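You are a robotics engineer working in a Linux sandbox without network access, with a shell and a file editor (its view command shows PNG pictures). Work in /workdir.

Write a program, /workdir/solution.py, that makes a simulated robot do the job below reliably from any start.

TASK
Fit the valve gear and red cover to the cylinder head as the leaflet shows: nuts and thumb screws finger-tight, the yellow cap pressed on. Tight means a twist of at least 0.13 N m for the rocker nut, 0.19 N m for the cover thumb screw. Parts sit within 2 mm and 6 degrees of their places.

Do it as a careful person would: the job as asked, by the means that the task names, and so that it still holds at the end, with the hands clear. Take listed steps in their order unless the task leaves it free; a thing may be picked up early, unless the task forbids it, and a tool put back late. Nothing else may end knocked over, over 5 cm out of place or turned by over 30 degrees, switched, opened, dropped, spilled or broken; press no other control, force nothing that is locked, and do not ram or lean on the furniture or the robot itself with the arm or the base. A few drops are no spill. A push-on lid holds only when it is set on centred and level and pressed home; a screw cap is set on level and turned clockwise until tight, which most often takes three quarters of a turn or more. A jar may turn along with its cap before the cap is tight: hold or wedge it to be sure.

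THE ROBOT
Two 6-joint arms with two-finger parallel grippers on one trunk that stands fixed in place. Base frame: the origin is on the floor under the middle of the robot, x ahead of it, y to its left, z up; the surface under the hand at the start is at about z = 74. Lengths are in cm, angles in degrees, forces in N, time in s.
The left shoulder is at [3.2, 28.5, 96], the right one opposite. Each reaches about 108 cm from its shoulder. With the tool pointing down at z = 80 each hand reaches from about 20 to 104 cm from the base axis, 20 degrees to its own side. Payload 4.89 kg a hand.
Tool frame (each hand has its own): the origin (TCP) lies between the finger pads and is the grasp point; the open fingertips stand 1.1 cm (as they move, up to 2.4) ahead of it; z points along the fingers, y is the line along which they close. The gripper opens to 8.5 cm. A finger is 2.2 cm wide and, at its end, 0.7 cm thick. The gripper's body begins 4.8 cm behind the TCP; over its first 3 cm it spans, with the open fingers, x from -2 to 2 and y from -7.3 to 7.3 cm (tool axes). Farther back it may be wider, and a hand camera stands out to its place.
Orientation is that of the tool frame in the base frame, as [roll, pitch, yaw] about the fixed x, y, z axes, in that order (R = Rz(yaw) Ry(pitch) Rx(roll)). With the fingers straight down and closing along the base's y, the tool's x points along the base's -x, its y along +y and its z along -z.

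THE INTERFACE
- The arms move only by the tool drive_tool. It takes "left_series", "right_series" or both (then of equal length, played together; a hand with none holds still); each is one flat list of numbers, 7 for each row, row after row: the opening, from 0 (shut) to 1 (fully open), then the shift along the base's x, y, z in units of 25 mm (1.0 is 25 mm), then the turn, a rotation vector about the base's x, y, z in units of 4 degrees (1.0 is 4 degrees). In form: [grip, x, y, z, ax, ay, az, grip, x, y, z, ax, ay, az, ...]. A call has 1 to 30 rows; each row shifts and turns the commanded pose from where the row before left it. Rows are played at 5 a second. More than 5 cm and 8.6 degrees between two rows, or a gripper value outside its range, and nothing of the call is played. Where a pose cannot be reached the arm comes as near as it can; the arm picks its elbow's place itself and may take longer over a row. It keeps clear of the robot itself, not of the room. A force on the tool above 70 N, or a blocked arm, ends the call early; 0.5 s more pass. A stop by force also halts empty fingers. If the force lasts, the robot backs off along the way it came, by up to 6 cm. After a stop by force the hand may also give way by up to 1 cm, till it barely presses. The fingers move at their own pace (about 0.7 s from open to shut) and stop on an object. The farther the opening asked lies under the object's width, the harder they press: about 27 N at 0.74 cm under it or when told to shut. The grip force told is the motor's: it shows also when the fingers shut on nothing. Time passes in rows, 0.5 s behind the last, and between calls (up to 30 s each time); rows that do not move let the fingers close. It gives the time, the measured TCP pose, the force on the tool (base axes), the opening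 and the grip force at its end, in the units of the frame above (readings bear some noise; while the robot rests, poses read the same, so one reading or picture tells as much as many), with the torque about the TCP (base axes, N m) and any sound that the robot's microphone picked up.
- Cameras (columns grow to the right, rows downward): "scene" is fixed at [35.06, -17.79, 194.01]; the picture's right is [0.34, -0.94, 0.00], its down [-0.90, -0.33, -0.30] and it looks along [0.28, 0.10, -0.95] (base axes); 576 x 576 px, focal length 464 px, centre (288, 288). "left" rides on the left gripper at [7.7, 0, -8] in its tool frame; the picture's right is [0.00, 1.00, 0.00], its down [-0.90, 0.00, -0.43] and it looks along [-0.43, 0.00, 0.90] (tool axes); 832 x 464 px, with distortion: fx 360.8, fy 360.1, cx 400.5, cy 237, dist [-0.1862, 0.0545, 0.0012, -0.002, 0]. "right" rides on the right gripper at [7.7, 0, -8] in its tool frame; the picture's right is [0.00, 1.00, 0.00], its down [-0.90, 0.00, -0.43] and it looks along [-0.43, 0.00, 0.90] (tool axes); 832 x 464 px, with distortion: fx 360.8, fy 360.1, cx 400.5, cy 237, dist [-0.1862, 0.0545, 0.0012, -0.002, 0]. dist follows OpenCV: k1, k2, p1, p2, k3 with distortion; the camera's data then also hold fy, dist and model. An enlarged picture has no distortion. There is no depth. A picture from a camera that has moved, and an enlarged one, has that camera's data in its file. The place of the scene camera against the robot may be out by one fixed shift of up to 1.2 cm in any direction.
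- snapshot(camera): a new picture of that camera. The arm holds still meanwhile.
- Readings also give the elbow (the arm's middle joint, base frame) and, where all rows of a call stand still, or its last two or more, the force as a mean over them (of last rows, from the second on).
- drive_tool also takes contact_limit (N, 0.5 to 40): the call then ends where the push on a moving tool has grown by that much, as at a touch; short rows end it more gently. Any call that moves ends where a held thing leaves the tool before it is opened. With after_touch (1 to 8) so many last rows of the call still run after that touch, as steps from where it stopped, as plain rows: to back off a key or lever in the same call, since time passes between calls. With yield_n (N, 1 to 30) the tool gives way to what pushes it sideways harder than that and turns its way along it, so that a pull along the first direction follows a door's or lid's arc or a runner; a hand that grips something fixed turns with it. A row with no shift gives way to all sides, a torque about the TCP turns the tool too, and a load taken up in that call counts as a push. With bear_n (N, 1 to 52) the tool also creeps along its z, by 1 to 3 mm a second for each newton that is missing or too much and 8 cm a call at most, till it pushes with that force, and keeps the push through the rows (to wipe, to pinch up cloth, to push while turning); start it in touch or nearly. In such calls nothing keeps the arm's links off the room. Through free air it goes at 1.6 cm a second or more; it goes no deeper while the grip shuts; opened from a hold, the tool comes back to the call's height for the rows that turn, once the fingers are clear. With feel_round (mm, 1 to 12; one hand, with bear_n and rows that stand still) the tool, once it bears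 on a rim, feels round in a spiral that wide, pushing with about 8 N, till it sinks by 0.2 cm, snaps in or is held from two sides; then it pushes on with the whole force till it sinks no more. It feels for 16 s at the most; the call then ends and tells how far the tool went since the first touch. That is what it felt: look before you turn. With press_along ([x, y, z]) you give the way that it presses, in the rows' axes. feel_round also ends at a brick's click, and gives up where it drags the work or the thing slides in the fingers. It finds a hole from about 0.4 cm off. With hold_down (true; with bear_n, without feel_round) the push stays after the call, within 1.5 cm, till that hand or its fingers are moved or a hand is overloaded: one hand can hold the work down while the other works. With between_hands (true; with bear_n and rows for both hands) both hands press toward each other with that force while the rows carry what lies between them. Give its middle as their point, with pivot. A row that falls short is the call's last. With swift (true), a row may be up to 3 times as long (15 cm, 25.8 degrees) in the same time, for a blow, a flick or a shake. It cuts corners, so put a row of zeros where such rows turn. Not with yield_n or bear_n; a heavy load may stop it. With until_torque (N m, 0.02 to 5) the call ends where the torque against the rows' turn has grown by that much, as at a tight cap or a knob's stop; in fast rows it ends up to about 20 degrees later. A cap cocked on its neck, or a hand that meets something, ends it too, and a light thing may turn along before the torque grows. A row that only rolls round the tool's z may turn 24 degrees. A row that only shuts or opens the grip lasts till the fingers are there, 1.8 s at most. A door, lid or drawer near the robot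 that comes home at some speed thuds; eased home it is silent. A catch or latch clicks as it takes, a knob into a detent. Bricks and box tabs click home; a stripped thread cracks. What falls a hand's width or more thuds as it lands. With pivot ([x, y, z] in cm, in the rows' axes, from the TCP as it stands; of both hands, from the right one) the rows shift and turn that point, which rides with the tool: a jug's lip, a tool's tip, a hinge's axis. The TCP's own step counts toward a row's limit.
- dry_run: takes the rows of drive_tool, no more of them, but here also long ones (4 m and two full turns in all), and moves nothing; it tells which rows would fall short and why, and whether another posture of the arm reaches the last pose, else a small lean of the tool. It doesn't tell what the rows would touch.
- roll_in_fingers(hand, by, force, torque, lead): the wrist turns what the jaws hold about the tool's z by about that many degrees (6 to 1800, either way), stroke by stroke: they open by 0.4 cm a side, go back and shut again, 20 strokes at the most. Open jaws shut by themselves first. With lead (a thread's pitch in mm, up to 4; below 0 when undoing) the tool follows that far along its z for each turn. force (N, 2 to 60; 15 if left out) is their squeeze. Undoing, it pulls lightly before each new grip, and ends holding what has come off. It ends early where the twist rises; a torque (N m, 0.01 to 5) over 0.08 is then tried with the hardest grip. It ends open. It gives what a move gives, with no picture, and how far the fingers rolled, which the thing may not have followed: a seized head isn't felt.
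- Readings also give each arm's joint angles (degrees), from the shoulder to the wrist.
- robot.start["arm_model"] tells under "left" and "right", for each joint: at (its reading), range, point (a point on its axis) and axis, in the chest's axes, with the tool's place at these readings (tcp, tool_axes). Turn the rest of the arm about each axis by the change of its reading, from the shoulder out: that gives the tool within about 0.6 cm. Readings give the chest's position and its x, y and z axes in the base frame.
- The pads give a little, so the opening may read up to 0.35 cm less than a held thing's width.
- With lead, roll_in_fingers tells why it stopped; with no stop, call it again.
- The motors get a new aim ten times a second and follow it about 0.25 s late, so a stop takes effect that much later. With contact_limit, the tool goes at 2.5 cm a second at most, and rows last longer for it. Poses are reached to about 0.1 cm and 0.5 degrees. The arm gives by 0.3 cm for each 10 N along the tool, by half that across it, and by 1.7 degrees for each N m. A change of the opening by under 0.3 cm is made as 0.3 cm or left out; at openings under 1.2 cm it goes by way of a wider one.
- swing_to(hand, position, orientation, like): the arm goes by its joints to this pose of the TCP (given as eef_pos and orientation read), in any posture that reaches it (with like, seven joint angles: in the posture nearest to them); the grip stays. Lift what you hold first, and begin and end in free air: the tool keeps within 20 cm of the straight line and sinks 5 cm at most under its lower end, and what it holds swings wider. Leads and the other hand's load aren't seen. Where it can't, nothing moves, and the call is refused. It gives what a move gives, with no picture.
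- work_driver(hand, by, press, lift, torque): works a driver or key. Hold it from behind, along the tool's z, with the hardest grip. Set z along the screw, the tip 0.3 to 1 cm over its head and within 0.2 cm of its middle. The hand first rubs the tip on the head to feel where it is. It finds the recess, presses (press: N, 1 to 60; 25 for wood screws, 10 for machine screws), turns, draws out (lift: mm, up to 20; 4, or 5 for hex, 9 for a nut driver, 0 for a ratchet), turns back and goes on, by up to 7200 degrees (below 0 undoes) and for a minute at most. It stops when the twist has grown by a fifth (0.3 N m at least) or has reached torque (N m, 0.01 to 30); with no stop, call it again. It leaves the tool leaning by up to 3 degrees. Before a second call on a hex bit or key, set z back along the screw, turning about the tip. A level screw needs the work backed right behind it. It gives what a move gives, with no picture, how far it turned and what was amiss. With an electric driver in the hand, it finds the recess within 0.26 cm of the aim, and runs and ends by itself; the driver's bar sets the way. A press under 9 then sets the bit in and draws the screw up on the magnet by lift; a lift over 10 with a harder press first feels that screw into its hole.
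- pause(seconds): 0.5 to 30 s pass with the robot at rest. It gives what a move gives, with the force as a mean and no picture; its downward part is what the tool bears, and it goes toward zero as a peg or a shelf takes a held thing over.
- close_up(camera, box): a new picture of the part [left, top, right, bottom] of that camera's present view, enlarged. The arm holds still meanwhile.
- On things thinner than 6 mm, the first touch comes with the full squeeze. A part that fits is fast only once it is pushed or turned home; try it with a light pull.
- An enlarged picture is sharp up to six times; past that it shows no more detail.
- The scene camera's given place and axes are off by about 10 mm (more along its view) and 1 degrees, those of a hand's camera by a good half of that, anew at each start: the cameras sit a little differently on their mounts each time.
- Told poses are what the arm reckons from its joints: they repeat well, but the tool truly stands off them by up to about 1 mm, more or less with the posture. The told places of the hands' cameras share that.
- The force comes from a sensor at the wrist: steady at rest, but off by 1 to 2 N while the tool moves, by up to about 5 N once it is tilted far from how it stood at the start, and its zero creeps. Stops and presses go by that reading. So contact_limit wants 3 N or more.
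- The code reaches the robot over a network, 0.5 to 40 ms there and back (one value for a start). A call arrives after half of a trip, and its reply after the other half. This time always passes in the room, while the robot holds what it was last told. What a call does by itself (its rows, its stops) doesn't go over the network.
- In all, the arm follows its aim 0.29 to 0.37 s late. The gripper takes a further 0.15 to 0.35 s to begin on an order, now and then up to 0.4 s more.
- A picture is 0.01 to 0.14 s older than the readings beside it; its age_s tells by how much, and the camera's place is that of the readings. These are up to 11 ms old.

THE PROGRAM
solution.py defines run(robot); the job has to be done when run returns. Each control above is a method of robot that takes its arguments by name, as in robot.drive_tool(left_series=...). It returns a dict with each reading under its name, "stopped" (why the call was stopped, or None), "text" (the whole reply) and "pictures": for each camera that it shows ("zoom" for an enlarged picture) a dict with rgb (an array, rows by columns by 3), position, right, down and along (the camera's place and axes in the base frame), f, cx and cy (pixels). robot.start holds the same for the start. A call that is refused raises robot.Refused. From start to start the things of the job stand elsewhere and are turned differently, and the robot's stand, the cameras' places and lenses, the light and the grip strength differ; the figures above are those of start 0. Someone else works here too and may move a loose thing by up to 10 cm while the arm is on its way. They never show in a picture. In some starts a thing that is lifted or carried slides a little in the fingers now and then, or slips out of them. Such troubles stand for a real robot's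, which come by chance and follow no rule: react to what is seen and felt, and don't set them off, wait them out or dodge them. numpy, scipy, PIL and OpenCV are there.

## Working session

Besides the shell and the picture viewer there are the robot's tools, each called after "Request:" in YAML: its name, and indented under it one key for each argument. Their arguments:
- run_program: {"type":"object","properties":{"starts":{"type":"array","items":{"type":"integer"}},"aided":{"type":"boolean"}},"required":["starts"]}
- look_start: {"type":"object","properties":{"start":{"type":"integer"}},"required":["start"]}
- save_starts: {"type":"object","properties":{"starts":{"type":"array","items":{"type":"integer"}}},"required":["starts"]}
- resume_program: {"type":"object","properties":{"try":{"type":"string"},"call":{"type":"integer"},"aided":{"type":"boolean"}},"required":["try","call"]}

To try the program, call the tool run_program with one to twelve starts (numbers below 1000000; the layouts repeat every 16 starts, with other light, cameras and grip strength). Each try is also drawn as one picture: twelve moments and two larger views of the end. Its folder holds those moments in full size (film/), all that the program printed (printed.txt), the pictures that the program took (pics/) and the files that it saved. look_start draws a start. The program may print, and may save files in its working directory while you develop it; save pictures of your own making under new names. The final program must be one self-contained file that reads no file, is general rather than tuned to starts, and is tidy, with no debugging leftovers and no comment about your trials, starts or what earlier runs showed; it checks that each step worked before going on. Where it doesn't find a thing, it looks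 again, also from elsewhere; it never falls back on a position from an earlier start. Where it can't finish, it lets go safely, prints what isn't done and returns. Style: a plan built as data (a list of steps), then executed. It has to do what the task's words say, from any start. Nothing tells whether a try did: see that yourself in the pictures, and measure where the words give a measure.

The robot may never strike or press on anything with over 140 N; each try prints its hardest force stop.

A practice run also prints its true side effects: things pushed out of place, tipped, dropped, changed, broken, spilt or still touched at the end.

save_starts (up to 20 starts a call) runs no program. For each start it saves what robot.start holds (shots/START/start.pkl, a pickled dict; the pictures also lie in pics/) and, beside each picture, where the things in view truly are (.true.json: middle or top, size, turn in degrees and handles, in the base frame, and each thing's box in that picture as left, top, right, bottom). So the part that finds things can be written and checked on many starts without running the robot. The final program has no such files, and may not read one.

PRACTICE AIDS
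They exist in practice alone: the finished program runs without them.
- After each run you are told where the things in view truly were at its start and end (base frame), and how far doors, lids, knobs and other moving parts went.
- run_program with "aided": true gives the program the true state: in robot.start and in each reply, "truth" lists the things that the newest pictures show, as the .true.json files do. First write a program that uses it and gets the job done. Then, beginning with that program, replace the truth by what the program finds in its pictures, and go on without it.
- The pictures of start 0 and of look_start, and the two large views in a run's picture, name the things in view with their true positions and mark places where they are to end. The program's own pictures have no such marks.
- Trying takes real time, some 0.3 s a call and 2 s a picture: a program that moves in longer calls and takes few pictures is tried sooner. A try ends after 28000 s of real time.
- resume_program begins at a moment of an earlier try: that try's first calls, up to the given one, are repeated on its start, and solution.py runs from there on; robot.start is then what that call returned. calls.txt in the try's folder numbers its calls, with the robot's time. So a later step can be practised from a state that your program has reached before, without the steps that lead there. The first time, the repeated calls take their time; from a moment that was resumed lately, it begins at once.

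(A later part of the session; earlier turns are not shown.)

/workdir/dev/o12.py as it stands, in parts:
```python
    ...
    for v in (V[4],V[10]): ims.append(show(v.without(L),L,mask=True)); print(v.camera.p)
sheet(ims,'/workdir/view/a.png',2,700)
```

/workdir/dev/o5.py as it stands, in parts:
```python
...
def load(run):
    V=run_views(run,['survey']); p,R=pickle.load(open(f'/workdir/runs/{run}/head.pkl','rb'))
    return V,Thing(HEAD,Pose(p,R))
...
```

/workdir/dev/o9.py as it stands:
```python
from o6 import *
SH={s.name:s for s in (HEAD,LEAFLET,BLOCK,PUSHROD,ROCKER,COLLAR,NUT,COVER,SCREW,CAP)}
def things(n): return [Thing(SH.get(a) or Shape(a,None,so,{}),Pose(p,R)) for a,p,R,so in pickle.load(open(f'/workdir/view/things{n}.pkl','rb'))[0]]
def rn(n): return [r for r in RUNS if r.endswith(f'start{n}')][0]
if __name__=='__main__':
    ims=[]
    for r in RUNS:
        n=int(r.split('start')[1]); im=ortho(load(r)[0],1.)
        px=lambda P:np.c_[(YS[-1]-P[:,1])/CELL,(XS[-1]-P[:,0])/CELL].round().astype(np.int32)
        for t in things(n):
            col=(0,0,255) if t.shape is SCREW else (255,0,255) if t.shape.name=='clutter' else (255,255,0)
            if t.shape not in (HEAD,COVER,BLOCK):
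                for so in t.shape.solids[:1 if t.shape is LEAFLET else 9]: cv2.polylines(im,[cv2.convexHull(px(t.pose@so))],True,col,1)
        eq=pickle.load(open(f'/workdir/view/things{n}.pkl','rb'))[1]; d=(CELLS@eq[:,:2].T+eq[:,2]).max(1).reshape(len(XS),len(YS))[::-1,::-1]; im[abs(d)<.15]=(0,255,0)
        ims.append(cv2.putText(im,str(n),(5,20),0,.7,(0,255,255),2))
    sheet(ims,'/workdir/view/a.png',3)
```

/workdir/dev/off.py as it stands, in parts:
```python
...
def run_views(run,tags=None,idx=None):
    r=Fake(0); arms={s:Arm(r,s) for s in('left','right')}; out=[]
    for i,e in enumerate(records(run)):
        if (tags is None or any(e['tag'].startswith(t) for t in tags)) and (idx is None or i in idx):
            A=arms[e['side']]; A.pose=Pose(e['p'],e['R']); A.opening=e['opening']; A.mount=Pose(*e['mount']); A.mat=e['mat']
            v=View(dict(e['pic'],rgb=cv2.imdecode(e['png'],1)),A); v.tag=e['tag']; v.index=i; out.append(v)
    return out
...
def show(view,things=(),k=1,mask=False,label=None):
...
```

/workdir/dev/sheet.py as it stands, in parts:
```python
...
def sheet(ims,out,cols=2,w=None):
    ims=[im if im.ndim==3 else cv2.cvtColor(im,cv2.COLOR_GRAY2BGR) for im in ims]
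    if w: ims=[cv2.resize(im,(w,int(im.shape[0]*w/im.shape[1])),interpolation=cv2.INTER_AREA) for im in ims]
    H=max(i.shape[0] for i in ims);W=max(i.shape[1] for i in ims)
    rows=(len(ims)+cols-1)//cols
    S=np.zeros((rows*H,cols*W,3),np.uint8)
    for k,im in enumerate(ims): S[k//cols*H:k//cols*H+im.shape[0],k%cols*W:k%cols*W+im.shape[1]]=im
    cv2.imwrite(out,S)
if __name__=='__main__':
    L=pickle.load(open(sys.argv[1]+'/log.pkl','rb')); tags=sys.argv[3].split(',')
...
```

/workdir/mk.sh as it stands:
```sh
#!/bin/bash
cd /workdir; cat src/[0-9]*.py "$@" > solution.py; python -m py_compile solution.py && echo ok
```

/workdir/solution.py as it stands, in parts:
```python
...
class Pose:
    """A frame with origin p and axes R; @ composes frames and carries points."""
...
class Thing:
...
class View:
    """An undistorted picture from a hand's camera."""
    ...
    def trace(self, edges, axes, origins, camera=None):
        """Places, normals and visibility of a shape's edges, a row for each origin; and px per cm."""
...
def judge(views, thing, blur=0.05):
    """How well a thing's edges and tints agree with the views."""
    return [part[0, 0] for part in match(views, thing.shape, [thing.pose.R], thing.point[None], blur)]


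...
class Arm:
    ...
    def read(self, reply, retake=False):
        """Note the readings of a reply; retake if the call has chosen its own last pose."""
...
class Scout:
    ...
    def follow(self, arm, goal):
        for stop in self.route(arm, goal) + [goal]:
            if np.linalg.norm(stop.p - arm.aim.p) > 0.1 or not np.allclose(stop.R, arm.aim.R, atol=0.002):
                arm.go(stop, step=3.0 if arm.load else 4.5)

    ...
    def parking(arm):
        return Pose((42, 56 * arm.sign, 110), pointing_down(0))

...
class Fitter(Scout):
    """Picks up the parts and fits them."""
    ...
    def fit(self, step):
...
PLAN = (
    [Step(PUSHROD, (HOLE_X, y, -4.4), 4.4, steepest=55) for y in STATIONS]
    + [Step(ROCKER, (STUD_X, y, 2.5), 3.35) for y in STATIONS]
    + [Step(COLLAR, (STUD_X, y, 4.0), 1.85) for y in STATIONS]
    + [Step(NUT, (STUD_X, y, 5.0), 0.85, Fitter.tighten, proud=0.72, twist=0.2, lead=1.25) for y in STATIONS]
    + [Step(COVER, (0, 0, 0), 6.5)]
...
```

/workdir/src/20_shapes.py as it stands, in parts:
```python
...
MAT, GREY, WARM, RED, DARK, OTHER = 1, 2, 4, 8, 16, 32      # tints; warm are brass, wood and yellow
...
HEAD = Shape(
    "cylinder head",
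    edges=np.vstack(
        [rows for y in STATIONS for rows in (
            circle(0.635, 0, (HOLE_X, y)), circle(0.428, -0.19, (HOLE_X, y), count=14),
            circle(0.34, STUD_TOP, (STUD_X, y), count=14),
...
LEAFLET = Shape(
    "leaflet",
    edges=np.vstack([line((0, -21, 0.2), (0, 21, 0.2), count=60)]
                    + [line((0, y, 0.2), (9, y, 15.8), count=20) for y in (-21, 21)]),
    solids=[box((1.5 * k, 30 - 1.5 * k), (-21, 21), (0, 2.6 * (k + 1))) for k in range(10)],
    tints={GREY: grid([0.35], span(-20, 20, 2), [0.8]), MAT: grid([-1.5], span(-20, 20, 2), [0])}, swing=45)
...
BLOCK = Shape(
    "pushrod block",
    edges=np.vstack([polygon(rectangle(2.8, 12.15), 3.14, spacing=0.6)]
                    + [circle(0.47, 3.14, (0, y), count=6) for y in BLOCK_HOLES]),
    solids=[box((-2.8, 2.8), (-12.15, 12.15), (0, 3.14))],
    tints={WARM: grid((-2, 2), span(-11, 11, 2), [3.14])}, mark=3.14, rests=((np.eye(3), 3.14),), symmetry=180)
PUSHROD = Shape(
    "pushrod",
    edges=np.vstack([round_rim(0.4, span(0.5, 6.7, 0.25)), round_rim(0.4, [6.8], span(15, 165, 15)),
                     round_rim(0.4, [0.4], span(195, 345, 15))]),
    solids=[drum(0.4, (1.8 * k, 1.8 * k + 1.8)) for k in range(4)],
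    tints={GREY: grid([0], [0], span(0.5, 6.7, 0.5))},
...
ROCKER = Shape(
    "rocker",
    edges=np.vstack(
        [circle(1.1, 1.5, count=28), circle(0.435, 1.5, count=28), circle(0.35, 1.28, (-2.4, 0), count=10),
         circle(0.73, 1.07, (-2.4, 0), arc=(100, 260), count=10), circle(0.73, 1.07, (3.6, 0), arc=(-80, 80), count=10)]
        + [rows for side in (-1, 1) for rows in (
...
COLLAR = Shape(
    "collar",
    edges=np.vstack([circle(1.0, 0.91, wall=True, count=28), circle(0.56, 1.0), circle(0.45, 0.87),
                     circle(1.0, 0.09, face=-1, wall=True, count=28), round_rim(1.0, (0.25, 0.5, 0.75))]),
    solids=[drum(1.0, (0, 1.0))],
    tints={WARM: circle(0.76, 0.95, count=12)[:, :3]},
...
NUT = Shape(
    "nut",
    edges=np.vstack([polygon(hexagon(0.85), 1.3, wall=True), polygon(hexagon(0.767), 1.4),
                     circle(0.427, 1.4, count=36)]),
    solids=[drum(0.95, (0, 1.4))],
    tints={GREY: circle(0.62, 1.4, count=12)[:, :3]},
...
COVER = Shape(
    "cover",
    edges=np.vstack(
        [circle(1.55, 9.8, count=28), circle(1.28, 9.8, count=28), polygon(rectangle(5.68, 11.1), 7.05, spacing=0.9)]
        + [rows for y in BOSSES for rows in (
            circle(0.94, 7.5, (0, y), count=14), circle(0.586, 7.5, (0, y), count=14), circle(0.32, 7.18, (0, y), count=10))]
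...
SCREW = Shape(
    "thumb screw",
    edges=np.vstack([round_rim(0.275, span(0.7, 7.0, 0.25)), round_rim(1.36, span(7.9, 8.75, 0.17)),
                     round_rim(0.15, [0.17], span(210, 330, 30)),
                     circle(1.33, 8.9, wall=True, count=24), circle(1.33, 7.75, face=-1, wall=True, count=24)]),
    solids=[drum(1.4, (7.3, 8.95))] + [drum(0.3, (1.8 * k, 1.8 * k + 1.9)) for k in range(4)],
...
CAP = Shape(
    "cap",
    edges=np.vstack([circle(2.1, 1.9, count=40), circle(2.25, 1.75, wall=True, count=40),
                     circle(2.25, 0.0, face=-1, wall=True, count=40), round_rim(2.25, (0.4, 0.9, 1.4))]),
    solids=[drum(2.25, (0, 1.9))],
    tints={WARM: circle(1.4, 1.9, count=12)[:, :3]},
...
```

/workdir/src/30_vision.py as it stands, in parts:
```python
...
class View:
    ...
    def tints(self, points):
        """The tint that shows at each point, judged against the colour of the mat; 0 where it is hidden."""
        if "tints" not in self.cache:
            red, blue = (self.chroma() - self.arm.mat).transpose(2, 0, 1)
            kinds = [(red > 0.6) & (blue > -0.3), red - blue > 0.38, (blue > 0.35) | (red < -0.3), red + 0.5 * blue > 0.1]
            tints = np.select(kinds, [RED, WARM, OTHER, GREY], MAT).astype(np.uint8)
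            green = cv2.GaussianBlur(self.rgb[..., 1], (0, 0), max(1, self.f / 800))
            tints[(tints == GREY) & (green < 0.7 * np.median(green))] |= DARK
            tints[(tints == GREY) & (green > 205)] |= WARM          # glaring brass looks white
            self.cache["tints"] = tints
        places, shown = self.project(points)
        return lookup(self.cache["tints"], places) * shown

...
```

```bash
cd /workdir/dev && export OMP_NUM_THREADS=1 OPENBLAS_NUM_THREADS=1; (python p1.py 0 1 3 4 5 7 > /tmp/a.txt 2>&1 &  python p1.py 8 9 10 12 13 14 15 > /tmp/b.txt 2>&1; wait); cat /tmp/a.txt /tmp/b.txt | grep -v "lean 0 .*  [01]\.[0-9]s"
```

```text
== 0 [66.95 -8.02 79.81]
nut          [ 76.9 -14.4  74.8] r lean 16 roll -1 pinch 1.7 RELAY 0.3s
thumb screw  [59.1  5.2 75.6] l lean 16 roll 38 pinch 0.55 RELAY 0.6s
thumb screw  [82.9 18.4 75.4] NO WAY 0.8s
== 1 [62.02 -7.99 79.73]
thumb screw  [53.  15.  75.4] r lean 40 roll 150 pinch 2.7  0.4s
thumb screw  [45.1 19.1 75.3] l lean 48 roll 33 pinch 2.7  0.4s
== 3 [56.98 -3.02 79.8 ]
rocker       [40.2 17.1 74.8] NO WAY 0.2s
thumb screw  [37.1 21.1 75.5] r lean 48 roll 60 pinch 2.7  0.3s
thumb screw  [45.  30.3 75.3] l lean 48 roll -14 pinch 2.7  0.4s
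== 4 [62.03  7.02 79.82]
rocker       [74.7  9.1 74.8] l lean 16 roll -59 pinch 2.4 RELAY 0.2s
thumb screw  [46.7 21.2 75.4] l lean 48 roll 39 pinch 2.7  0.3s
thumb screw  [86.5 36.2 75.3] l lean 24 roll 29 pinch 2.7  0.1s
== 5 [56.98 -8.   79.73]
rocker       [ 76.9 -61.1  74.8] NO WAY 0.1s
thumb screw  [58.1 21.3 75.4] l lean 48 roll 105 pinch 2.7  0.6s
thumb screw  [67.3 -9.8 75.4] r lean 33 roll 69 pinch 0.55 RELAY 2.4s
== 7 [57.01 -8.   79.78]
rocker       [81.  19.1 74.8] l lean 16 roll 52 pinch 2.4 RELAY 0.1s
thumb screw  [66.8 -9.2 75.4] r lean 30 roll 79 pinch 0.55 RELAY 2.6s
thumb screw  [73.3 -2.3 75.3] l lean 8 roll 42 pinch 2.7 RELAY 0.4s
== 8 [66.98 -2.99 79.82]
rocker       [81.7  4.4 74.8] NO WAY 0.3s
thumb screw  [56.3 35.4 75.5] l lean 48 roll -25 pinch 2.7  1.5s
thumb screw  [61.2 -2.4 81.8] NO WAY 6.6s
== 9 [67.06  1.96 79.82]
rocker       [55.8 -4.6 74.8] l lean 40 roll -76 pinch 2.4 RELAY 0.3s
thumb screw  [75.7  1.2 75.4] NO WAY 1.5s
thumb screw  [90.  33.7 75.1] l lean 0 roll 35 pinch 2.7 RELAY 0.2s
== 10 [71.99 -8.07 79.79]
rocker       [103.4  21.   74.8] NO WAY 0.0s
thumb screw  [93.  25.  75.3] l lean 40 roll 90 pinch 2.7  0.2s
thumb screw  [64.6  6.2 75.5] l lean 30 roll -84 pinch 2.7 RELAY 1.5s
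== 12 [71.99 -3.04 79.76]
nut          [ 70.7 -33.   74.8] r lean 24 roll 35 pinch 1.7 RELAY 0.2s
thumb screw  [56.1 35.9 75.4] l lean 48 roll 68 pinch 2.7  0.3s
thumb screw  [62.8 -6.7 75.2] NO WAY 1.5s
== 13 [67.08 -7.95 79.91]
thumb screw  [85.9 28.9 75.5] l lean 24 roll -135 pinch 2.7  0.3s
thumb screw  [78.  -5.7 75.4] r lean 17 roll 49 pinch 0.55 RELAY 1.8s
== 14 [61.96 -3.   79.76]
nut          [ 72.2 -10.3  74.8] r lean 16 roll -37 pinch 1.7 RELAY 0.5s
thumb screw  [58.5 25.3 75.4] l lean 48 roll -152 pinch 2.7  0.3s
thumb screw  [51.2 34.5 75.3] l lean 48 roll -0 pinch 2.7  0.2s
cap          [71.2 -1.6 75.1] l lean 24 roll -161 pinch 4.5 RELAY 5.4s
== 15 [ 61.94 -13.08  79.76]
pushrod      [73.  14.  80.8] r lean 8 roll 14 pinch 0.8  2.2s
thumb screw  [49.4 22.3 75.3] r lean 48 roll 147 pinch 2.7  0.5s
thumb screw  [77.6 -6.2 75.5] r lean 8 roll -5 pinch 2.7 RELAY 0.7s
```

```bash
cd /workdir && head -c 600 runs/016_start14/calls.txt; ls runs/016_start14 | head; cat > dev/dbg.py <<'EOF'


# ---- debug wrapper (development only)
import pickle as _pk, time as _time, io as _io, base64 as _b64, sys as _sys
np.set_printoptions(precision=2,suppress=True,linewidth=200)
TAG=['']; NV=[0]; NC=[0]; RESUME=None; UNTIL=99; TRUTH=[None]
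_SH={s.name:s for s in globals().values() if isinstance(s,Shape)}
def _trace(*a):
    with open('trace.txt','a') as f: print(*a,file=f)
def _log(e):
    with open('log.pkl','ab') as f: _pk.dump(e,f)
_vinit=View.__init__
def _view(self,picture,arm):
    _vinit(self,picture,arm)
    who=[f.f_code.co_name for f in (_sys._getframe(k) for k in (2,3,4))]
    who=[w for w in who if w not in('look','look_at','_w')][0]
    _log(dict(tag=TAG[0]+who,side=arm.side,p=arm.pose.p,R=arm.pose.R,opening=arm.opening,mount=(arm.mount.p,arm.mount.R),mat=arm.mat,
        pic={k:v for k,v in picture.items() if k!='rgb'},png=cv2.imencode('.png',self.rgb,[cv2.IMWRITE_PNG_COMPRESSION,1])[1]))
    self.index=NV[0]; NV[0]+=1; _trace('  view',self.index,who)
View.__init__=_view
_refine=refine
def refine(views,edges,pose,*a,**k):
    out=_refine(views,edges,pose,*a,**k)
    if len(views)==1:
        name=next((s.name for s in _SH.values() if s.edges is edges),'?')
        with open('fits.pkl','ab') as f: _pk.dump((views[0].index,name,out.p,out.R),f)
        if TAG[0]:
            _trace('    fit',name,out.p,'yaw %.1f axis'%out.yaw,out.axis,'moved',out.p-pose.p,'edges %.2f'%(judge(views,Thing(_SH[name],out),.1)[0] if name in _SH else 0))
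    return out
class _Proxy:
    def __init__(s,robot): s._r=robot; s.start=robot.start; s.Refused=robot.Refused
    def __getattr__(s,name):
        def call(**k):
            NC[0]+=1
            r=getattr(s._r,name)(**k)
            if r.get('truth'): TRUTH[0]=r['truth']
            if name not in('close_up','snapshot'):
                side=k.get('hand') or ('left' if 'left_series' in k else 'right')
                rows=np.reshape(k.get(side+'_series',np.zeros(7)),(-1,7))
                _trace(NC[0],name[:5],side[0],len(rows),np.round(rows[:,1:4].sum(0)*2.5,2),{a:b for a,b in k.items() if 'series' not in a and a!='hand'} or '',
                    '->',r[side+'_eef_pos'],r[side+'_orientation'],'F',r[side+'_wrist_force'],'M',r[side+'_moment'],'w',r[side+'_grip_width'],(r['stopped'] or '')[:60],
                    *[l for l in r['text'].split('\n') if l.split(':')[0] not in r and ':' in l and not l.startswith(('left','right','chest','time','stopped'))],'t',r['time_s'])
            return r
        return call
class _P(_pk.Pickler):
    def persistent_id(s,o):
        if isinstance(o,_Proxy): return 'robot'
        if isinstance(o,Shape) and _SH.get(o.name) is o: return o.name
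        if isinstance(o,Pinch): return next((sh.name,k) for sh in _SH.values() for k,p in enumerate(sh.pinches) if p is o)
        if isinstance(o,type) and globals().get(o.__name__) is o and o.__module__==Pose.__module__: return ('class',o.__name__,0)
def _load(data,robot):
    class U(_pk.Unpickler):
        def persistent_load(s,i):
            if i=='robot': return robot
            if isinstance(i,tuple): return globals()[i[1]] if len(i)==3 else _SH[i[0]].pinches[i[1]]
            return _SH[i]
    return U(_io.BytesIO(data)).load()
def _save(fitter,k):
    with open(f'state_{k:02d}.pkl','wb') as f: _P(f,protocol=4).dump((fitter,k,NC[0]))
class _Done(BaseException): pass
_fit=Fitter.fit
def _w(self,step):
    k=next(i for i,s in enumerate(PLAN) if s is step); _save(self,k)
    if k>=UNTIL: raise _Done
    TAG[0]=f'{k}:'; _trace('==== step',k,step.shape.name,'call',NC[0]); print('step',k,step.shape.name,'call',NC[0],'view',NV[0])
    return _fit(self,step)
Fitter.fit=_w
_run=run
def run(robot):
    global Fitter
    robot=_Proxy(robot)
    try:
        if RESUME:
            fitter,k,NC[0]=_load(_b64.b64decode(RESUME),robot)
            _resume(fitter,k)
        else: _run(robot)
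    except _Done: print('stopped for debugging at call',NC[0])
def _resume(fitter,k):
    for step in PLAN[k:]: fitter.fit(step)
    _save(fitter,len(PLAN))
    for arm in fitter.arms: fitter.follow(arm,fitter.parking(arm))
EOF
cat > rs.sh <<'EOF'
#!/bin/bash
# rs.sh RUN STEP [UNTIL] [extra files]: build solution.py to resume at that step
cd /workdir; f=runs/$1/state_$(printf %02d $2).pkl
python - <<E > /tmp/resume.py
import base64
print('RESUME=%r'%base64.b64encode(open('$f','rb').read()).decode()); print('UNTIL=${3:-99}')
E
grep -h "==== step $2 " runs/$1/trace.txt || tail -1 runs/$1/printed.txt
./mk.sh dev/dbg.py /tmp/resume.py "${@:4}"
EOF
chmod +x rs.sh; echo "UNTIL=5" > /tmp/u.py; ./mk.sh dev/dbg.py /tmp/u.py
```

```text
1 1.2 s drive_tool
2 5.1 s drive_tool
3 6.2 s drive_tool
4 8.3 s drive_tool
5 8.3 s close_up
6 15.6 s drive_tool
7 16.9 s drive_tool
8 16.9 s close_up
9 19.3 s drive_tool
10 20.6 s drive_tool
11 20.6 s close_up
12 23.5 s drive_tool
13 24.6 s drive_tool
14 25.7 s drive_tool
15 25.7 s close_up
16 28.4 s drive_tool
17 29.5 s drive_tool
18 30.6 s drive_tool
19 30.6 s close_up
20 32.2 s drive_tool
21 35.5 s drive_tool
22 36.6 s drive_tool
23 36.6 s close_up
24 40.4 s drive_tool
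25 41.7 s drive_tool
26 41.7 s close_up
27 44.1 s drive_tool
28 45.2 s drive_tool
29 45.2 s close_up
30 46.7 s drive_tool
calls.txt
film
film.png
head.pkl
log.pkl
pics
printed.txt
solution.py
ok
```

Request:
run_program:
  starts: [2]
  aided: true

```text
start 2: the program ran to its end; ended at 950 s after 519 calls; force stops 0; side effects: none; picture: runs/017_start2/film.png
truly, at the start (base frame, cm): pushrod middle [78.0, 41.0, 78.2], turned -90.0 degrees; rocker arm middle [80.5, 11.7, 74.7], turned -167.0 degrees; pivot collar middle [72.0, 41.1, 74.5], turned 80.0 degrees; pushrod middle [78.0, 37.0, 78.2], turned -90.0 degrees; rocker arm middle [89.7, 31.0, 74.7], turned -65.0 degrees; pivot collar middle [53.0, 15.6, 74.5], turned -124.0 degrees; pushrod middle [78.0, 33.0, 78.2], turned -90.0 degrees; rocker arm middle [58.5, 24.3, 74.7], turned -37.0 degrees; pivot collar middle [62.7, 35.3, 74.5], turned 145.0 degrees; pushrod middle [78.0, 29.0, 78.2], turned -90.0 degrees; rocker arm middle [80.1, -4.0, 74.7], turned 29.0 degrees; pivot collar middle [52.6, -8.9, 74.5], turned 53.0 degrees; rocker cover middle [66.0, -35.1, 78.9], turned -170.0 degrees; rocker nut middle [48.3, 14.6, 74.7], turned -34.0 degrees; rocker nut middle [55.7, -4.0, 74.7], turned -41.0 degrees; rocker nut middle [55.6, 0.1, 74.7], turned -178.0 degrees
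truly, at the end (base frame, cm): pushrod middle [64.2, 9.2, 79.0], turned -105.0 degrees; rocker arm middle [80.5, 11.7, 74.7], turned -167.0 degrees; pivot collar middle [72.0, 41.1, 74.5], turned 80.0 degrees; pushrod middle [64.2, 4.4, 79.0], turned -61.0 degrees; rocker arm middle [89.7, 31.0, 74.7], turned -65.0 degrees; pivot collar middle [53.0, 15.6, 74.5], turned -124.0 degrees; pushrod middle [64.2, -0.4, 79.0], turned -90.0 degrees; rocker arm middle [58.5, 24.3, 74.7], turned -37.0 degrees; pivot collar middle [62.7, 35.3, 74.5], turned 145.0 degrees; pushrod middle [64.3, -5.2, 79.0], turned -90.0 degrees; rocker arm middle [67.2, -5.2, 83.0], turned -90.0 degrees; pivot collar middle [52.6, -8.9, 74.5], turned 53.0 degrees; rocker cover middle [66.0, -35.1, 78.9], turned -170.0 degrees; rocker nut middle [48.3, 14.6, 74.7], turned -34.0 degrees; rocker nut middle [55.7, -4.0, 74.7], turned -41.0 degrees; rocker nut middle [55.6, 0.1, 74.7], turned -178.0 degrees
step 0 pushrod call 130 view 39
inspect pushrod [-0.17  0.02 -0.14] 0.0 [0.07 1.  ]
step 1 pushrod call 153 view 46
inspect pushrod [0.02 0.01 0.03] 0.0 [0.27 0.93]
step 2 pushrod call 187 view 59
inspect pushrod [0.03 0.05 0.02] 0.0 [0.18 1.  ]
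step 3 pushrod call 221 view 72
inspect pushrod [-0.04 -0.02 -0.01] 0.0 [0.19 1.  ]
step 4 rocker call 253 view 85
a rocker is not where it was
a rocker is not where it was
a rocker is not where it was
a rocker is not where it was
inspect rocker [ 0.04 -0.01  0.16] 0.6 [0.52 1.  ]
stopped for debugging at call 519
```

```bash
cd /workdir && cat > dev/v.py <<'EOF'
# v.py RUN idx... : sheet of views with the last fits drawn
from off import *
SH={s.name:s for s in (HEAD,LEAFLET,BLOCK,PUSHROD,ROCKER,COLLAR,NUT,COVER,SCREW,CAP)}
def fits(run):
    out={}
    with open(f'/workdir/runs/{run}/fits.pkl','rb') as f:
        while True:
            try: i,n,p,R=pickle.load(f)
            except EOFError: return out
            if n in SH: out.setdefault(i,{})[n]=Thing(SH[n],Pose(p,R))
def full(run): return os.path.basename(glob.glob(f'/workdir/runs/{run}*')[0])
if __name__=='__main__':
    run=full(sys.argv[1]); idx=[]
    for a in sys.argv[2:]:
        if a[0].isdigit(): idx+=list(range(int(a.split('-')[0]),int(a.split('-')[-1])+1))
    F=fits(run); ims=[]
    for v in run_views(run,idx=idx):
        im=show(v,[] if 'raw' in sys.argv else F.get(v.index,{}).values(),mask='mask' in sys.argv)
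        if 'crop' in sys.argv:
            h,w=im.shape[:2]; im=np.ascontiguousarray(im[:,(w-h)//2:(w+h)//2]); cv2.putText(im,f'{v.index} {v.tag}',(5,h-10),0,.8,(0,255,255),2)
        ims.append(im)
    cols=next((int(a[1:]) for a in sys.argv if a[0]=='c' and a[1:].isdigit()),3)
    sheet(ims,'/workdir/view/a.png',cols)
EOF
cat dev/sheet.py; sed -n '/==== step 0/,/==== step 2/p' runs/017_start2/trace.txt | cut -c1-220
```

```text
import sys,pickle,cv2,numpy as np,glob
def sheet(ims,out,cols=2,w=None):
    ims=[im if im.ndim==3 else cv2.cvtColor(im,cv2.COLOR_GRAY2BGR) for im in ims]
    if w: ims=[cv2.resize(im,(w,int(im.shape[0]*w/im.shape[1])),interpolation=cv2.INTER_AREA) for im in ims]
    H=max(i.shape[0] for i in ims);W=max(i.shape[1] for i in ims)
    rows=(len(ims)+cols-1)//cols
    S=np.zeros((rows*H,cols*W,3),np.uint8)
    for k,im in enumerate(ims): S[k//cols*H:k//cols*H+im.shape[0],k%cols*W:k%cols*W+im.shape[1]]=im
    cv2.imwrite(out,S)
if __name__=='__main__':
    L=pickle.load(open(sys.argv[1]+'/log.pkl','rb')); tags=sys.argv[3].split(',')
    ims=[]
    for i,e in enumerate(L):
        if e['tag'] in tags or str(i) in tags:
            im=e['pic']['rgb'][:,:,::-1].copy(); cv2.putText(im,f"{i} {e['tag']}",(5,20),0,.7,(0,255,255),2); ims.append(im)
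    sheet(ims,sys.argv[2],int(sys.argv[4]) if len(sys.argv)>4 else 2,int(sys.argv[5]) if len(sys.argv)>5 else None)
==== step 0 pushrod call 130
131 drive l 1 [0. 0. 0.]  -> [86.05, 37.98, 105.0] [180.0, -4.0, 179.9] F [-0.4, 0.1, -0.1] M [0.0, -0.04, 0.0] w 1.68  t 229.3
132 drive l 5 [-8.1 -9.   0. ]  -> [77.93, 28.99, 105.0] [-179.9, -0.2, 180.0] F [-0.2, 0.5, 0.0] M [-0.06, -0.02, -0.02] w 1.68  t 231.0
133 drive l 6 [  0.    0.  -14.7]  -> [77.92, 28.92, 90.33] [-179.9, -0.2, 179.9] F [-0.3, 0.2, 0.1] M [-0.03, -0.02, 0.01] w 1.68  t 232.8
  view 39 sight_rod
    fit pushrod block [77.96 30.94 74.  ] yaw -0.0 axis [0. 0. 1.] moved [-0.01 -0.05  0.  ] edges 0.82
135 drive l 13 [ 0.   0.  -5.5] {'contact_limit': 8} -> [77.93, 28.94, 84.81] [-179.9, -0.2, 180.0] F [-0.2, 0.5, 0.2] M [-0.07, -0.03, 0.0] w 1.68  t 236.3
  view 40 sight_rod
    fit pushrod block [77.95 30.98 74.  ] yaw -0.0 axis [0. 0. 1.] moved [-0.01 -0.04  0.  ] edges 0.77
137 drive l 2 [0. 0. 0.]  -> [77.93, 28.94, 84.82] [-179.9, -0.2, 179.9] F [0.0, 0.3, 0.2] M [-0.04, 0.0, 0.0] w 1.68  t 237.6
138 drive l 9 [ 0.   0.  -2.5] {'contact_limit': 5} -> [77.96, 28.96, 82.33] [-179.9, -0.2, 180.0] F [-0.4, 0.1, -0.3] M [0.0, -0.06, -0.01] w 1.68  t 240.0
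139 drive l 2 [0. 0. 0.]  -> [77.96, 28.96, 82.33] [-179.9, -0.2, 180.0] F [-0.5, 0.3, -0.1] M [-0.04, -0.06, -0.01] w 1.68  t 241.1
  view 41 sight_rod
    fit pushrod block [77.95 31.   74.  ] yaw -0.0 axis [0. 0. 1.] moved [ 0.   -0.06  0.  ] edges 0.72
141 drive l 1 [0. 0. 0.]  -> [77.96, 28.97, 82.33] [-179.9, -0.2, 179.9] F [-0.7, -0.1, 0.0] M [0.02, -0.09, -0.01] w 0.79  t 242.8
142 drive l 6 [0. 0. 6.]  -> [77.93, 28.95, 88.28] [-179.9, -0.2, 179.9] F [-0.4, 0.7, -0.6] M [-0.09, -0.05, -0.01] w 0.79  t 244.6
  view 42 sight_load
    fit pushrod [77.9  28.97 80.55] yaw -0.1 axis [0.01 0.   1.  ] moved [0.   0.03 0.  ] edges 0.25
144 drive l 5 [0.  0.  6.7]  -> [77.95, 28.95, 95.02] [-179.9, -0.2, 180.0] F [-0.3, 0.2, -0.5] M [-0.02, -0.04, -0.02] w 0.79  t 246.6
145 drive l 15 [-13.7 -34.2   0. ]  -> [64.29, -5.26, 95.01] [-179.9, -0.2, 179.9] F [-0.3, 0.5, -0.1] M [-0.07, -0.02, -0.02] w 0.79  t 250.3
146 drive l 5 [-0.1  0.  -6. ]  -> [64.19, -5.23, 88.99] [-179.9, 0.2, -180.0] F [-0.2, 0.5, 0.1] M [-0.06, -0.03, 0.01] w 0.79  t 251.9
  view 43 sight_load
    fit pushrod [64.2  -5.2  81.26] yaw 0.0 axis [-0. -0.  1.] moved [-0.01  0.01  0.  ] edges 0.37
  view 44 sight_work
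    fit cylinder head [66.96  2.   79.72] yaw -0.1 axis [0. 0. 1.] moved [-0.08 -0.04 -0.08] edges 0.66
149 drive l 30 [ 0.    0.   -5.91] {'contact_limit': 5} -> [64.17, -5.23, 83.15] [-179.9, 0.2, -180.0] F [-0.9, 0.6, 3.0] M [-0.07, -0.01, -0.01] w 0.79  t 259.0
150 drive l 2 [ 0.    0.   -0.39] {'contact_limit': 5} -> [64.18, -5.24, 83.15] [-179.9, 0.3, -180.0] F [-0.4, 0.1, 1.1] M [-0.03, -0.05, -0.01] w 0.79 stopped in row 2 (left hand): the force on the tool changed  t 260.2
151 drive l 1 [0. 0. 0.]  -> [64.18, -5.24, 83.15] [-179.9, 0.2, -180.0] F [-0.2, 0.4, 0.2] M [-0.06, -0.01, -0.01] w 1.65  t 261.3
152 drive l 6 [0. 0. 5.]  -> [64.17, -5.22, 88.16] [-179.9, 0.2, -180.0] F [-0.6, 0.6, -0.3] M [-0.07, -0.07, -0.02] w 1.65  t 263.2
  view 45 inspect
    fit pushrod [63.98 -5.18 75.18] yaw -0.1 axis [0. 0. 1.] moved [-0.17  0.02 -0.14] edges 0.07
==== step 1 pushrod call 153
154 drive l 1 [0. 0. 0.]  -> [64.17, -5.22, 88.15] [-179.9, 0.2, -180.0] F [-0.9, 0.2, -0.3] M [-0.03, -0.12, -0.03] w 1.65  t 265.0
155 drive l 3 [0.  0.  2.1]  -> [64.12, -5.22, 90.21] [-179.9, 0.2, -180.0] F [-0.9, 0.6, -0.9] M [-0.08, -0.13, -0.02] w 1.65  t 266.3
156 drive l 12 [13.9 38.2  0.1]  -> [78.04, 32.97, 90.35] [179.8, -0.2, 179.9] F [-0.6, 0.3, -0.4] M [-0.05, -0.09, -0.01] w 1.65  t 269.4
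  view 46 sight_rod
    fit pushrod block [77.95 31.01 74.  ] yaw -0.1 axis [0. 0. 1.] moved [0.   0.02 0.  ] edges 0.86
158 drive l 14 [-0.1  0.  -5.6] {'contact_limit': 8} -> [77.97, 32.94, 84.72] [179.8, -0.2, 179.9] F [-0.1, 0.5, 0.2] M [-0.06, -0.02, 0.0] w 1.65  t 273.1
  view 47 sight_rod
    fit pushrod block [77.97 31.   74.  ] yaw -0.1 axis [0. 0. 1.] moved [0.02 0.06 0.  ] edges 0.80
160 drive l 2 [0.  0.1 0.1]  -> [77.96, 33.05, 84.8] [179.8, -0.2, 179.9] F [-0.3, 0.5, -0.2] M [-0.07, -0.03, 0.0] w 1.65  t 274.3
161 drive l 9 [ 0.  -0.1 -2.5] {'contact_limit': 5} -> [77.93, 32.96, 82.29] [179.8, -0.2, 179.9] F [-0.3, 0.6, 0.2] M [-0.09, -0.04, 0.0] w 1.65  t 276.8
162 drive l 2 [0. 0. 0.]  -> [77.94, 32.96, 82.31] [179.8, -0.2, 179.9] F [-0.2, 0.8, 0.2] M [-0.11, -0.01, 0.0] w 1.65  t 277.9
  view 48 sight_rod
    fit pushrod block [77.95 31.   74.  ] yaw -0.1 axis [0. 0. 1.] moved [-0.02  0.    0.  ] edges 0.78
164 drive l 1 [0. 0. 0.]  -> [77.93, 32.95, 82.21] [179.8, -0.2, 179.9] F [-0.5, 0.6, 0.4] M [-0.1, -0.07, -0.01] w 0.79  t 279.5
165 drive l 6 [0. 0. 6.]  -> [77.96, 32.96, 88.29] [179.8, -0.2, 179.9] F [-0.2, 1.1, -0.7] M [-0.15, -0.03, -0.02] w 0.79  t 281.4
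  view 49 sight_load
    fit pushrod [77.96 33.   80.68] yaw -0.1 axis [0.01 0.   1.  ] moved [-0.02  0.01 -0.  ] edges 0.35
167 drive l 5 [0.  0.  6.5]  -> [77.95, 32.96, 94.81] [179.8, -0.2, 179.9] F [-0.6, 0.8, -0.8] M [-0.1, -0.08, -0.03] w 0.79  t 283.3
168 drive l 15 [-13.8 -33.4   0. ]  -> [64.21, -0.45, 94.79] [179.7, -0.1, -180.0] F [-0.4, 0.9, -0.2] M [-0.11, -0.05, -0.02] w 0.79  t 287.0
169 drive l 3 [-0.1  0.   0. ]  -> [64.1, -0.47, 94.78] [179.7, -0.1, -180.0] F [-0.1, 0.8, -0.2] M [-0.1, -0.01, -0.01] w 0.79  t 288.3
170 drive l 4 [ 0.  0. -6.]  -> [64.11, -0.45, 88.76] [179.7, -0.1, -180.0] F [-0.3, 0.8, -0.4] M [-0.11, -0.04, 0.0] w 0.79  t 289.8
  view 50 sight_load
    fit pushrod [64.1  -0.38 81.15] yaw 0.0 axis [ 0.01 -0.    1.  ] moved [-0.03  0.02  0.  ] edges 0.36
  view 51 sight_work
    fit cylinder head [66.96  1.99 79.7 ] yaw -0.1 axis [0. 0. 1.] moved [ 0.   -0.   -0.02] edges 0.66
173 drive l 3 [0.  0.  0.1]  -> [64.12, -0.46, 88.87] [179.7, -0.1, -180.0] F [0.0, 0.6, -0.5] M [-0.1, 0.01, -0.01] w 0.79  t 291.4
  view 52 sight_load
    fit pushrod [64.05 -0.39 81.26] yaw 0.0 axis [ 0.01 -0.01  1.  ] moved [-0.06  0.01  0.  ] edges 0.34
  view 53 sight_work
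    fit cylinder head [66.97  1.99 79.72] yaw -0.1 axis [0. 0. 1.] moved [ 0.01 -0.    0.01] edges 0.65
176 drive l 3 [0. 0. 0.]  -> [64.11, -0.46, 88.87] [179.7, 0.4, 180.0] F [-0.2, 0.6, -0.3] M [-0.09, -0.02, 0.0] w 0.79  t 293.1
  view 54 sight_load
    fit pushrod [64.04 -0.39 81.26] yaw 0.1 axis [ 0.01 -0.    1.  ] moved [-0.06 -0.   -0.  ] edges 0.40
  view 55 sight_work
    fit cylinder head [66.98  1.98 79.72] yaw -0.1 axis [0. 0. 1.] moved [ 0.01 -0.    0.01] edges 0.64
179 drive l 3 [0.1 0.  0. ]  -> [64.2, -0.48, 88.85] [179.7, 0.9, 180.0] F [-0.5, 0.7, -0.3] M [-0.1, -0.08, -0.01] w 0.79  t 294.8
  view 56 sight_load
    fit pushrod [64.34 -0.41 81.24] yaw 0.0 axis [-0.01 -0.    1.  ] moved [ 0.14 -0.    0.  ] edges 0.57
  view 57 sight_work
    fit cylinder head [66.96  1.97 79.7 ] yaw -0.1 axis [0. 0. 1.] moved [-0.02 -0.01 -0.02] edges 0.65
182 drive l 3 [-0.1  0.   0. ]  -> [64.12, -0.47, 88.85] [179.7, 0.4, 180.0] F [-0.5, 0.3, -0.2] M [-0.04, -0.07, -0.01] w 0.79  t 296.4
183 drive l 30 [ 0.    0.   -5.91] {'contact_limit': 5} -> [64.07, -0.46, 83.03] [179.7, 0.4, 180.0] F [-0.7, 1.1, 3.6] M [-0.09, 0.01, 0.0] w 0.79  t 303.1
184 drive l 2 [ 0.    0.   -0.39] {'contact_limit': 5} -> [64.08, -0.47, 83.03] [179.7, 0.5, 180.0] F [-0.3, 0.7, 0.5] M [-0.11, -0.08, 0.0] w 0.79 stopped in row 2 (left hand): the force on the tool changed  t 304.3
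185 drive l 1 [0. 0. 0.]  -> [64.07, -0.47, 83.03] [179.7, 0.5, 180.0] F [-0.2, 0.8, 0.5] M [-0.1, -0.03, 0.0] w 1.65  t 306.0
186 drive l 6 [0. 0. 5.]  -> [64.05, -0.49, 88.0] [179.7, 0.5, 180.0] F [-0.5, 0.8, -0.6] M [-0.09, -0.07, -0.03] w 1.65  t 307.8
  view 58 inspect
    fit pushrod [64.18 -0.41 75.33] yaw -0.1 axis [0. 0. 1.] moved [0.02 0.01 0.03] edges 0.27
==== step 2 pushrod call 187
```

```bash
cd /workdir && python - <<'EOF'
import re
s=open('dev/sheet.py').read()
s=s.replace("    cv2.imwrite(out,S)","    if S.shape[1]>1500: S=cv2.resize(S,None,fx=1500/S.shape[1],fy=1500/S.shape[1],interpolation=cv2.INTER_AREA)\n    cv2.imwrite(out,S)")
open('dev/sheet.py','w').write(s)
EOF
sed -n '/==== step 4/,$p' runs/017_start2/trace.txt | grep -v "^[0-9]* drive" | grep -v "survey" | grep -B1 -A0 "fit " | grep -A1 "view" | cut -c1-160 | grep -v "^--" | head -50; cd dev; python v.py 017 42 44 45 54 56 58
```

```text
  view 85 sight
    fit rocker [80.42 -4.54 74.  ] yaw 119.0 axis [0. 0. 1.] moved [-0.01  0.02  0.  ] edges 0.91
  view 86 sight
    fit rocker [80.4  -4.55 74.  ] yaw 119.0 axis [0. 0. 1.] moved [-0.02 -0.01  0.  ] edges 0.90
  view 87 sight
    fit rocker [80.39 -4.55 74.  ] yaw 119.0 axis [0. 0. 1.] moved [-0.02  0.06  0.  ] edges 0.87
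  view 104 sight
    fit rocker [80.43 -4.52 74.  ] yaw 119.0 axis [0. 0. 1.] moved [ 0.01 -0.01  0.  ] edges 0.91
  view 117 sight
    fit rocker [80.44 -4.53 74.  ] yaw 119.0 axis [0. 0. 1.] moved [ 0.03 -0.04  0.  ] edges 0.91
  view 134 sight
    fit rocker [80.41 -4.53 74.  ] yaw 119.0 axis [0. 0. 1.] moved [ 0.   -0.02  0.  ] edges 0.91
  view 135 sight
    fit rocker [80.4  -4.54 74.  ] yaw 119.0 axis [0. 0. 1.] moved [-0.1   0.09  0.  ] edges 0.90
  view 148 sight
    fit rocker [80.42 -4.55 74.  ] yaw 119.0 axis [0. 0. 1.] moved [-0.   -0.04  0.  ] edges 0.91
  view 149 sight
    fit rocker [80.42 -4.56 74.  ] yaw 119.0 axis [0. 0. 1.] moved [-0.01 -0.01  0.  ] edges 0.90
  view 150 sight
    fit rocker [80.42 -4.55 74.  ] yaw 119.0 axis [0. 0. 1.] moved [-0.   -0.05  0.  ] edges 0.87
  view 151 sight_load
    fit rocker [80.38 -4.54 80.01] yaw 119.2 axis [ 0.01 -0.02  1.  ] moved [-0.03 -0.    0.03] edges 0.85
  view 152 sight_load
    fit rocker [66.49 -5.21 87.1 ] yaw -0.1 axis [ 0. -0.  1.] moved [0.   0.01 0.01] edges 0.60
  view 153 sight_work
    fit cylinder head [67.02  2.02 79.8 ] yaw -0.0 axis [0. 0. 1.] moved [0.05 0.03 0.1 ] edges 0.57
  view 154 sight_load
    fit rocker [66.65 -5.21 87.1 ] yaw -0.1 axis [ 0.01 -0.01  1.  ] moved [-0.01  0.    0.01] edges 0.60
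  view 155 sight_work
    fit cylinder head [67.01  2.   79.82] yaw -0.0 axis [0. 0. 1.] moved [-0.01 -0.02  0.03] edges 0.59
  view 156 inspect
    fit rocker [66.65 -5.21 82.49] yaw 0.5 axis [0. 0. 1.] moved [ 0.04 -0.01  0.16] edges 0.52
```

View /workdir/view/a.png

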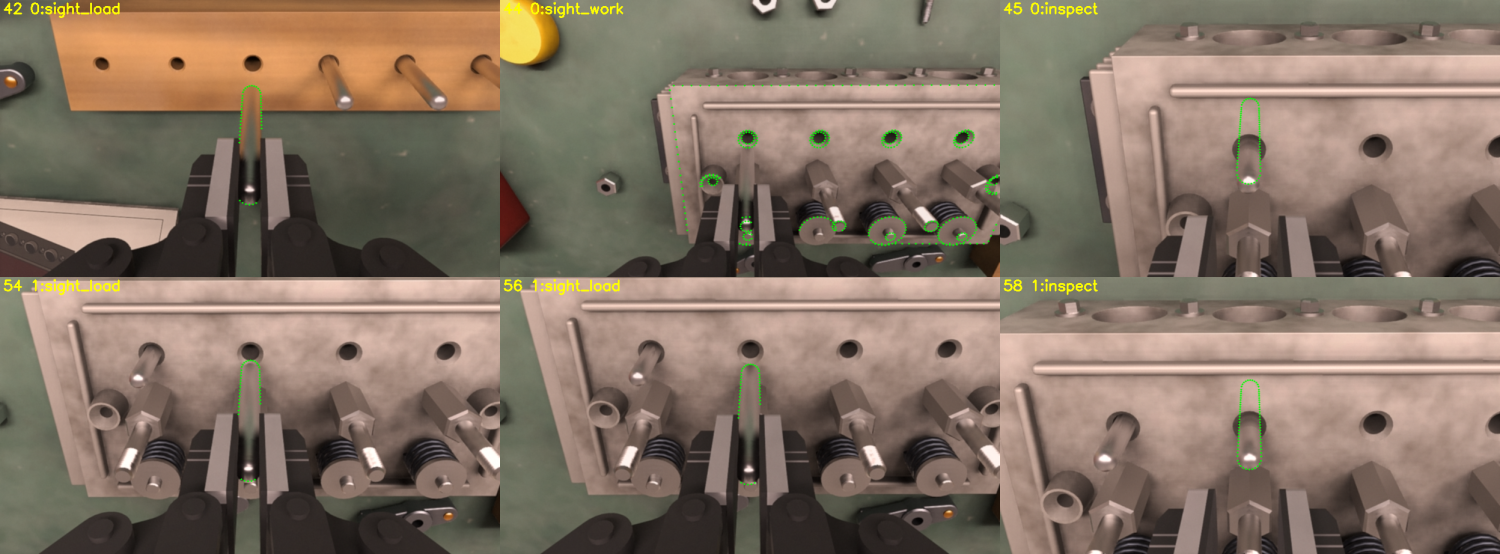

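```bash
cd /workdir/dev; cat > /tmp/t.py <<'EOF'
from v import *
run=full('017'); F=fits(run); ims=[]
for v in run_views(run,idx=[85,87,104,135,151,152,153,156]):
    t=list(F[v.index].values())[0]; print(v.index,np.round(judge([v],t,.1),2),v.tints(t.pose@t.shape.tints[GREY]) if t.shape is ROCKER else '')
    ims.append(show(v,[t]))
sheet(ims,'/workdir/view/a.png',4)
EOF
PYTHONPATH=. python /tmp/t.py
```

```text
Traceback (most recent call last):
  File "/tmp/t.py", line 1, in <module>
    from v import *
  File "/workdir/dev/v.py", line 2, in <module>
    from off import *
  File "/workdir/dev/off.py", line 3, in <module>
    exec(''.join(open(f).read() for f in sorted(glob.glob('/workdir/src/[0-9]*.py'))))
    ~~~~^^^^^^^^^^^^^^^^^^^^^^^^^^^^^^^^^^^^^^^^^^^^^^^^^^^^^^^^^^^^^^^^^^^^^^^^^^^^^^
  File "<string>", line 12, in <module>
ModuleNotFoundError: No module named 'cv2'
```

View /workdir/view/a.png

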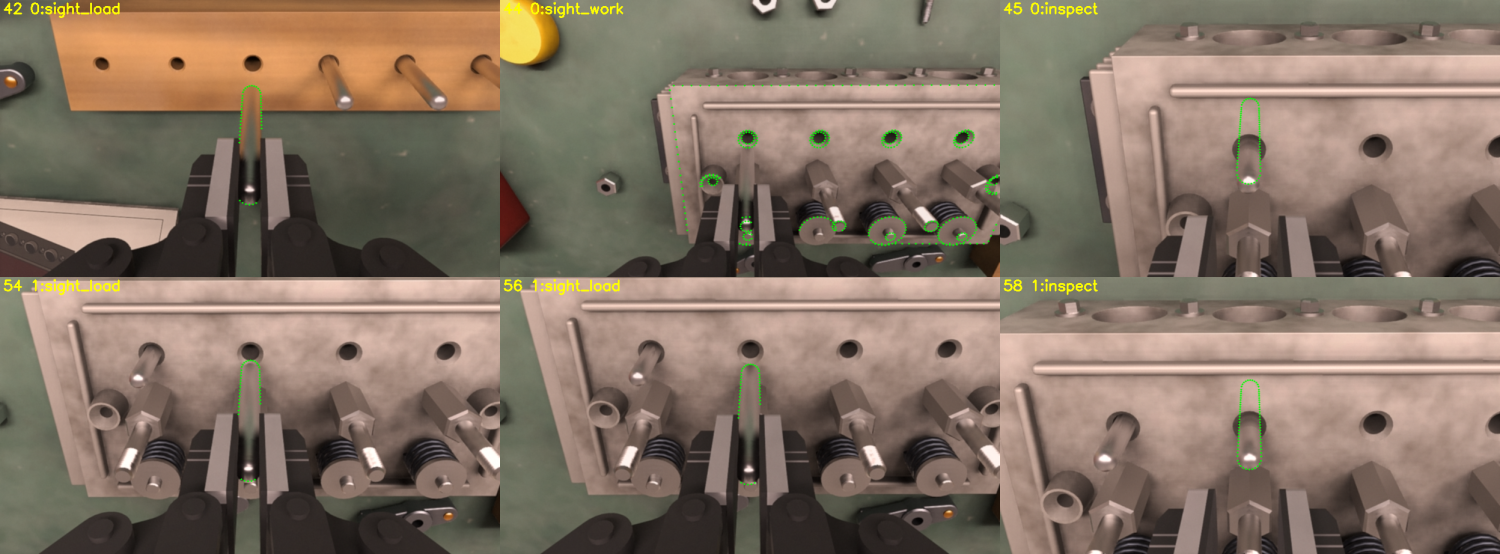

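```bash
cd /workdir/dev; cp /tmp/t.py q.py; python q.py
```

```text
85 [0.91 0.38] [6 6 1 1 6 1 1 1]
87 [0.87 0.25] [6 6 1 1 1 1 1 1]
104 [0.91 0.25] [6 6 1 1 1 1 1 1]
135 [0.9  0.25] [2 2 1 1 1 1 1 1]
151 [0.85 0.25] [6 6 1 1 1 1 1 1]
152 [0.6 1. ] [2 2 2 2 2 2 2 2]
153 [0.48 1.  ] 
156 [0.52 1.  ] [ 2  2 18  2 18 18 18 18]
```

View /workdir/view/a.png

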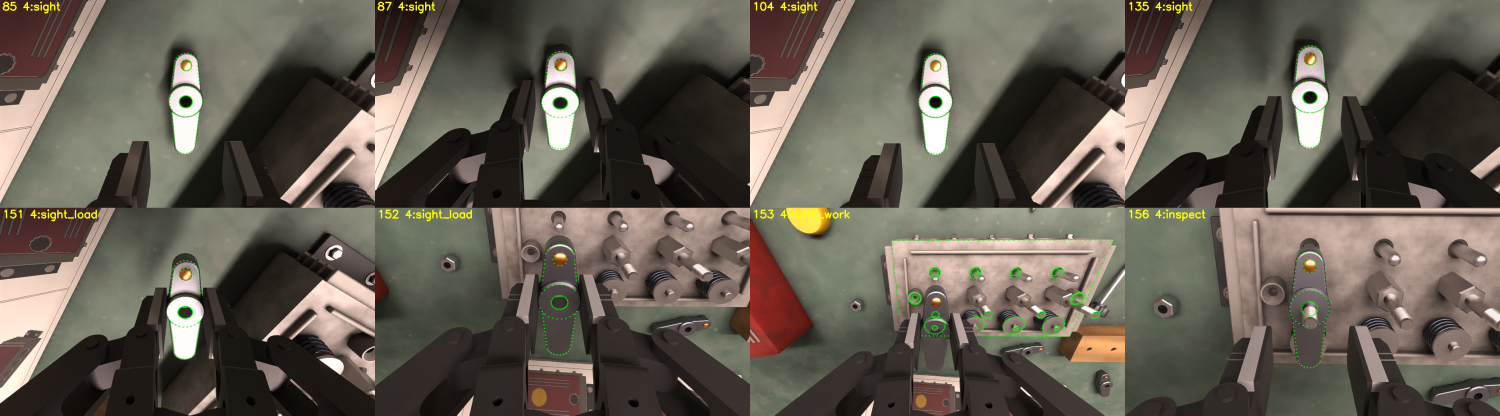

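```bash
cd /workdir; python - <<'EOF'
s=open('src/30_vision.py').read()
s=s.replace("            tints[(tints == GREY) & (green > 205)] |= WARM          # glaring brass looks white\n","            tints[(tints <= GREY) & (green > 205)] = GREY | WARM    # glaring steel or brass looks white\n")
open('src/30_vision.py','w').write(s)
EOF
./rs.sh 017_start2 4 17
```

```text
==== step 4 rocker call 253
ok
```

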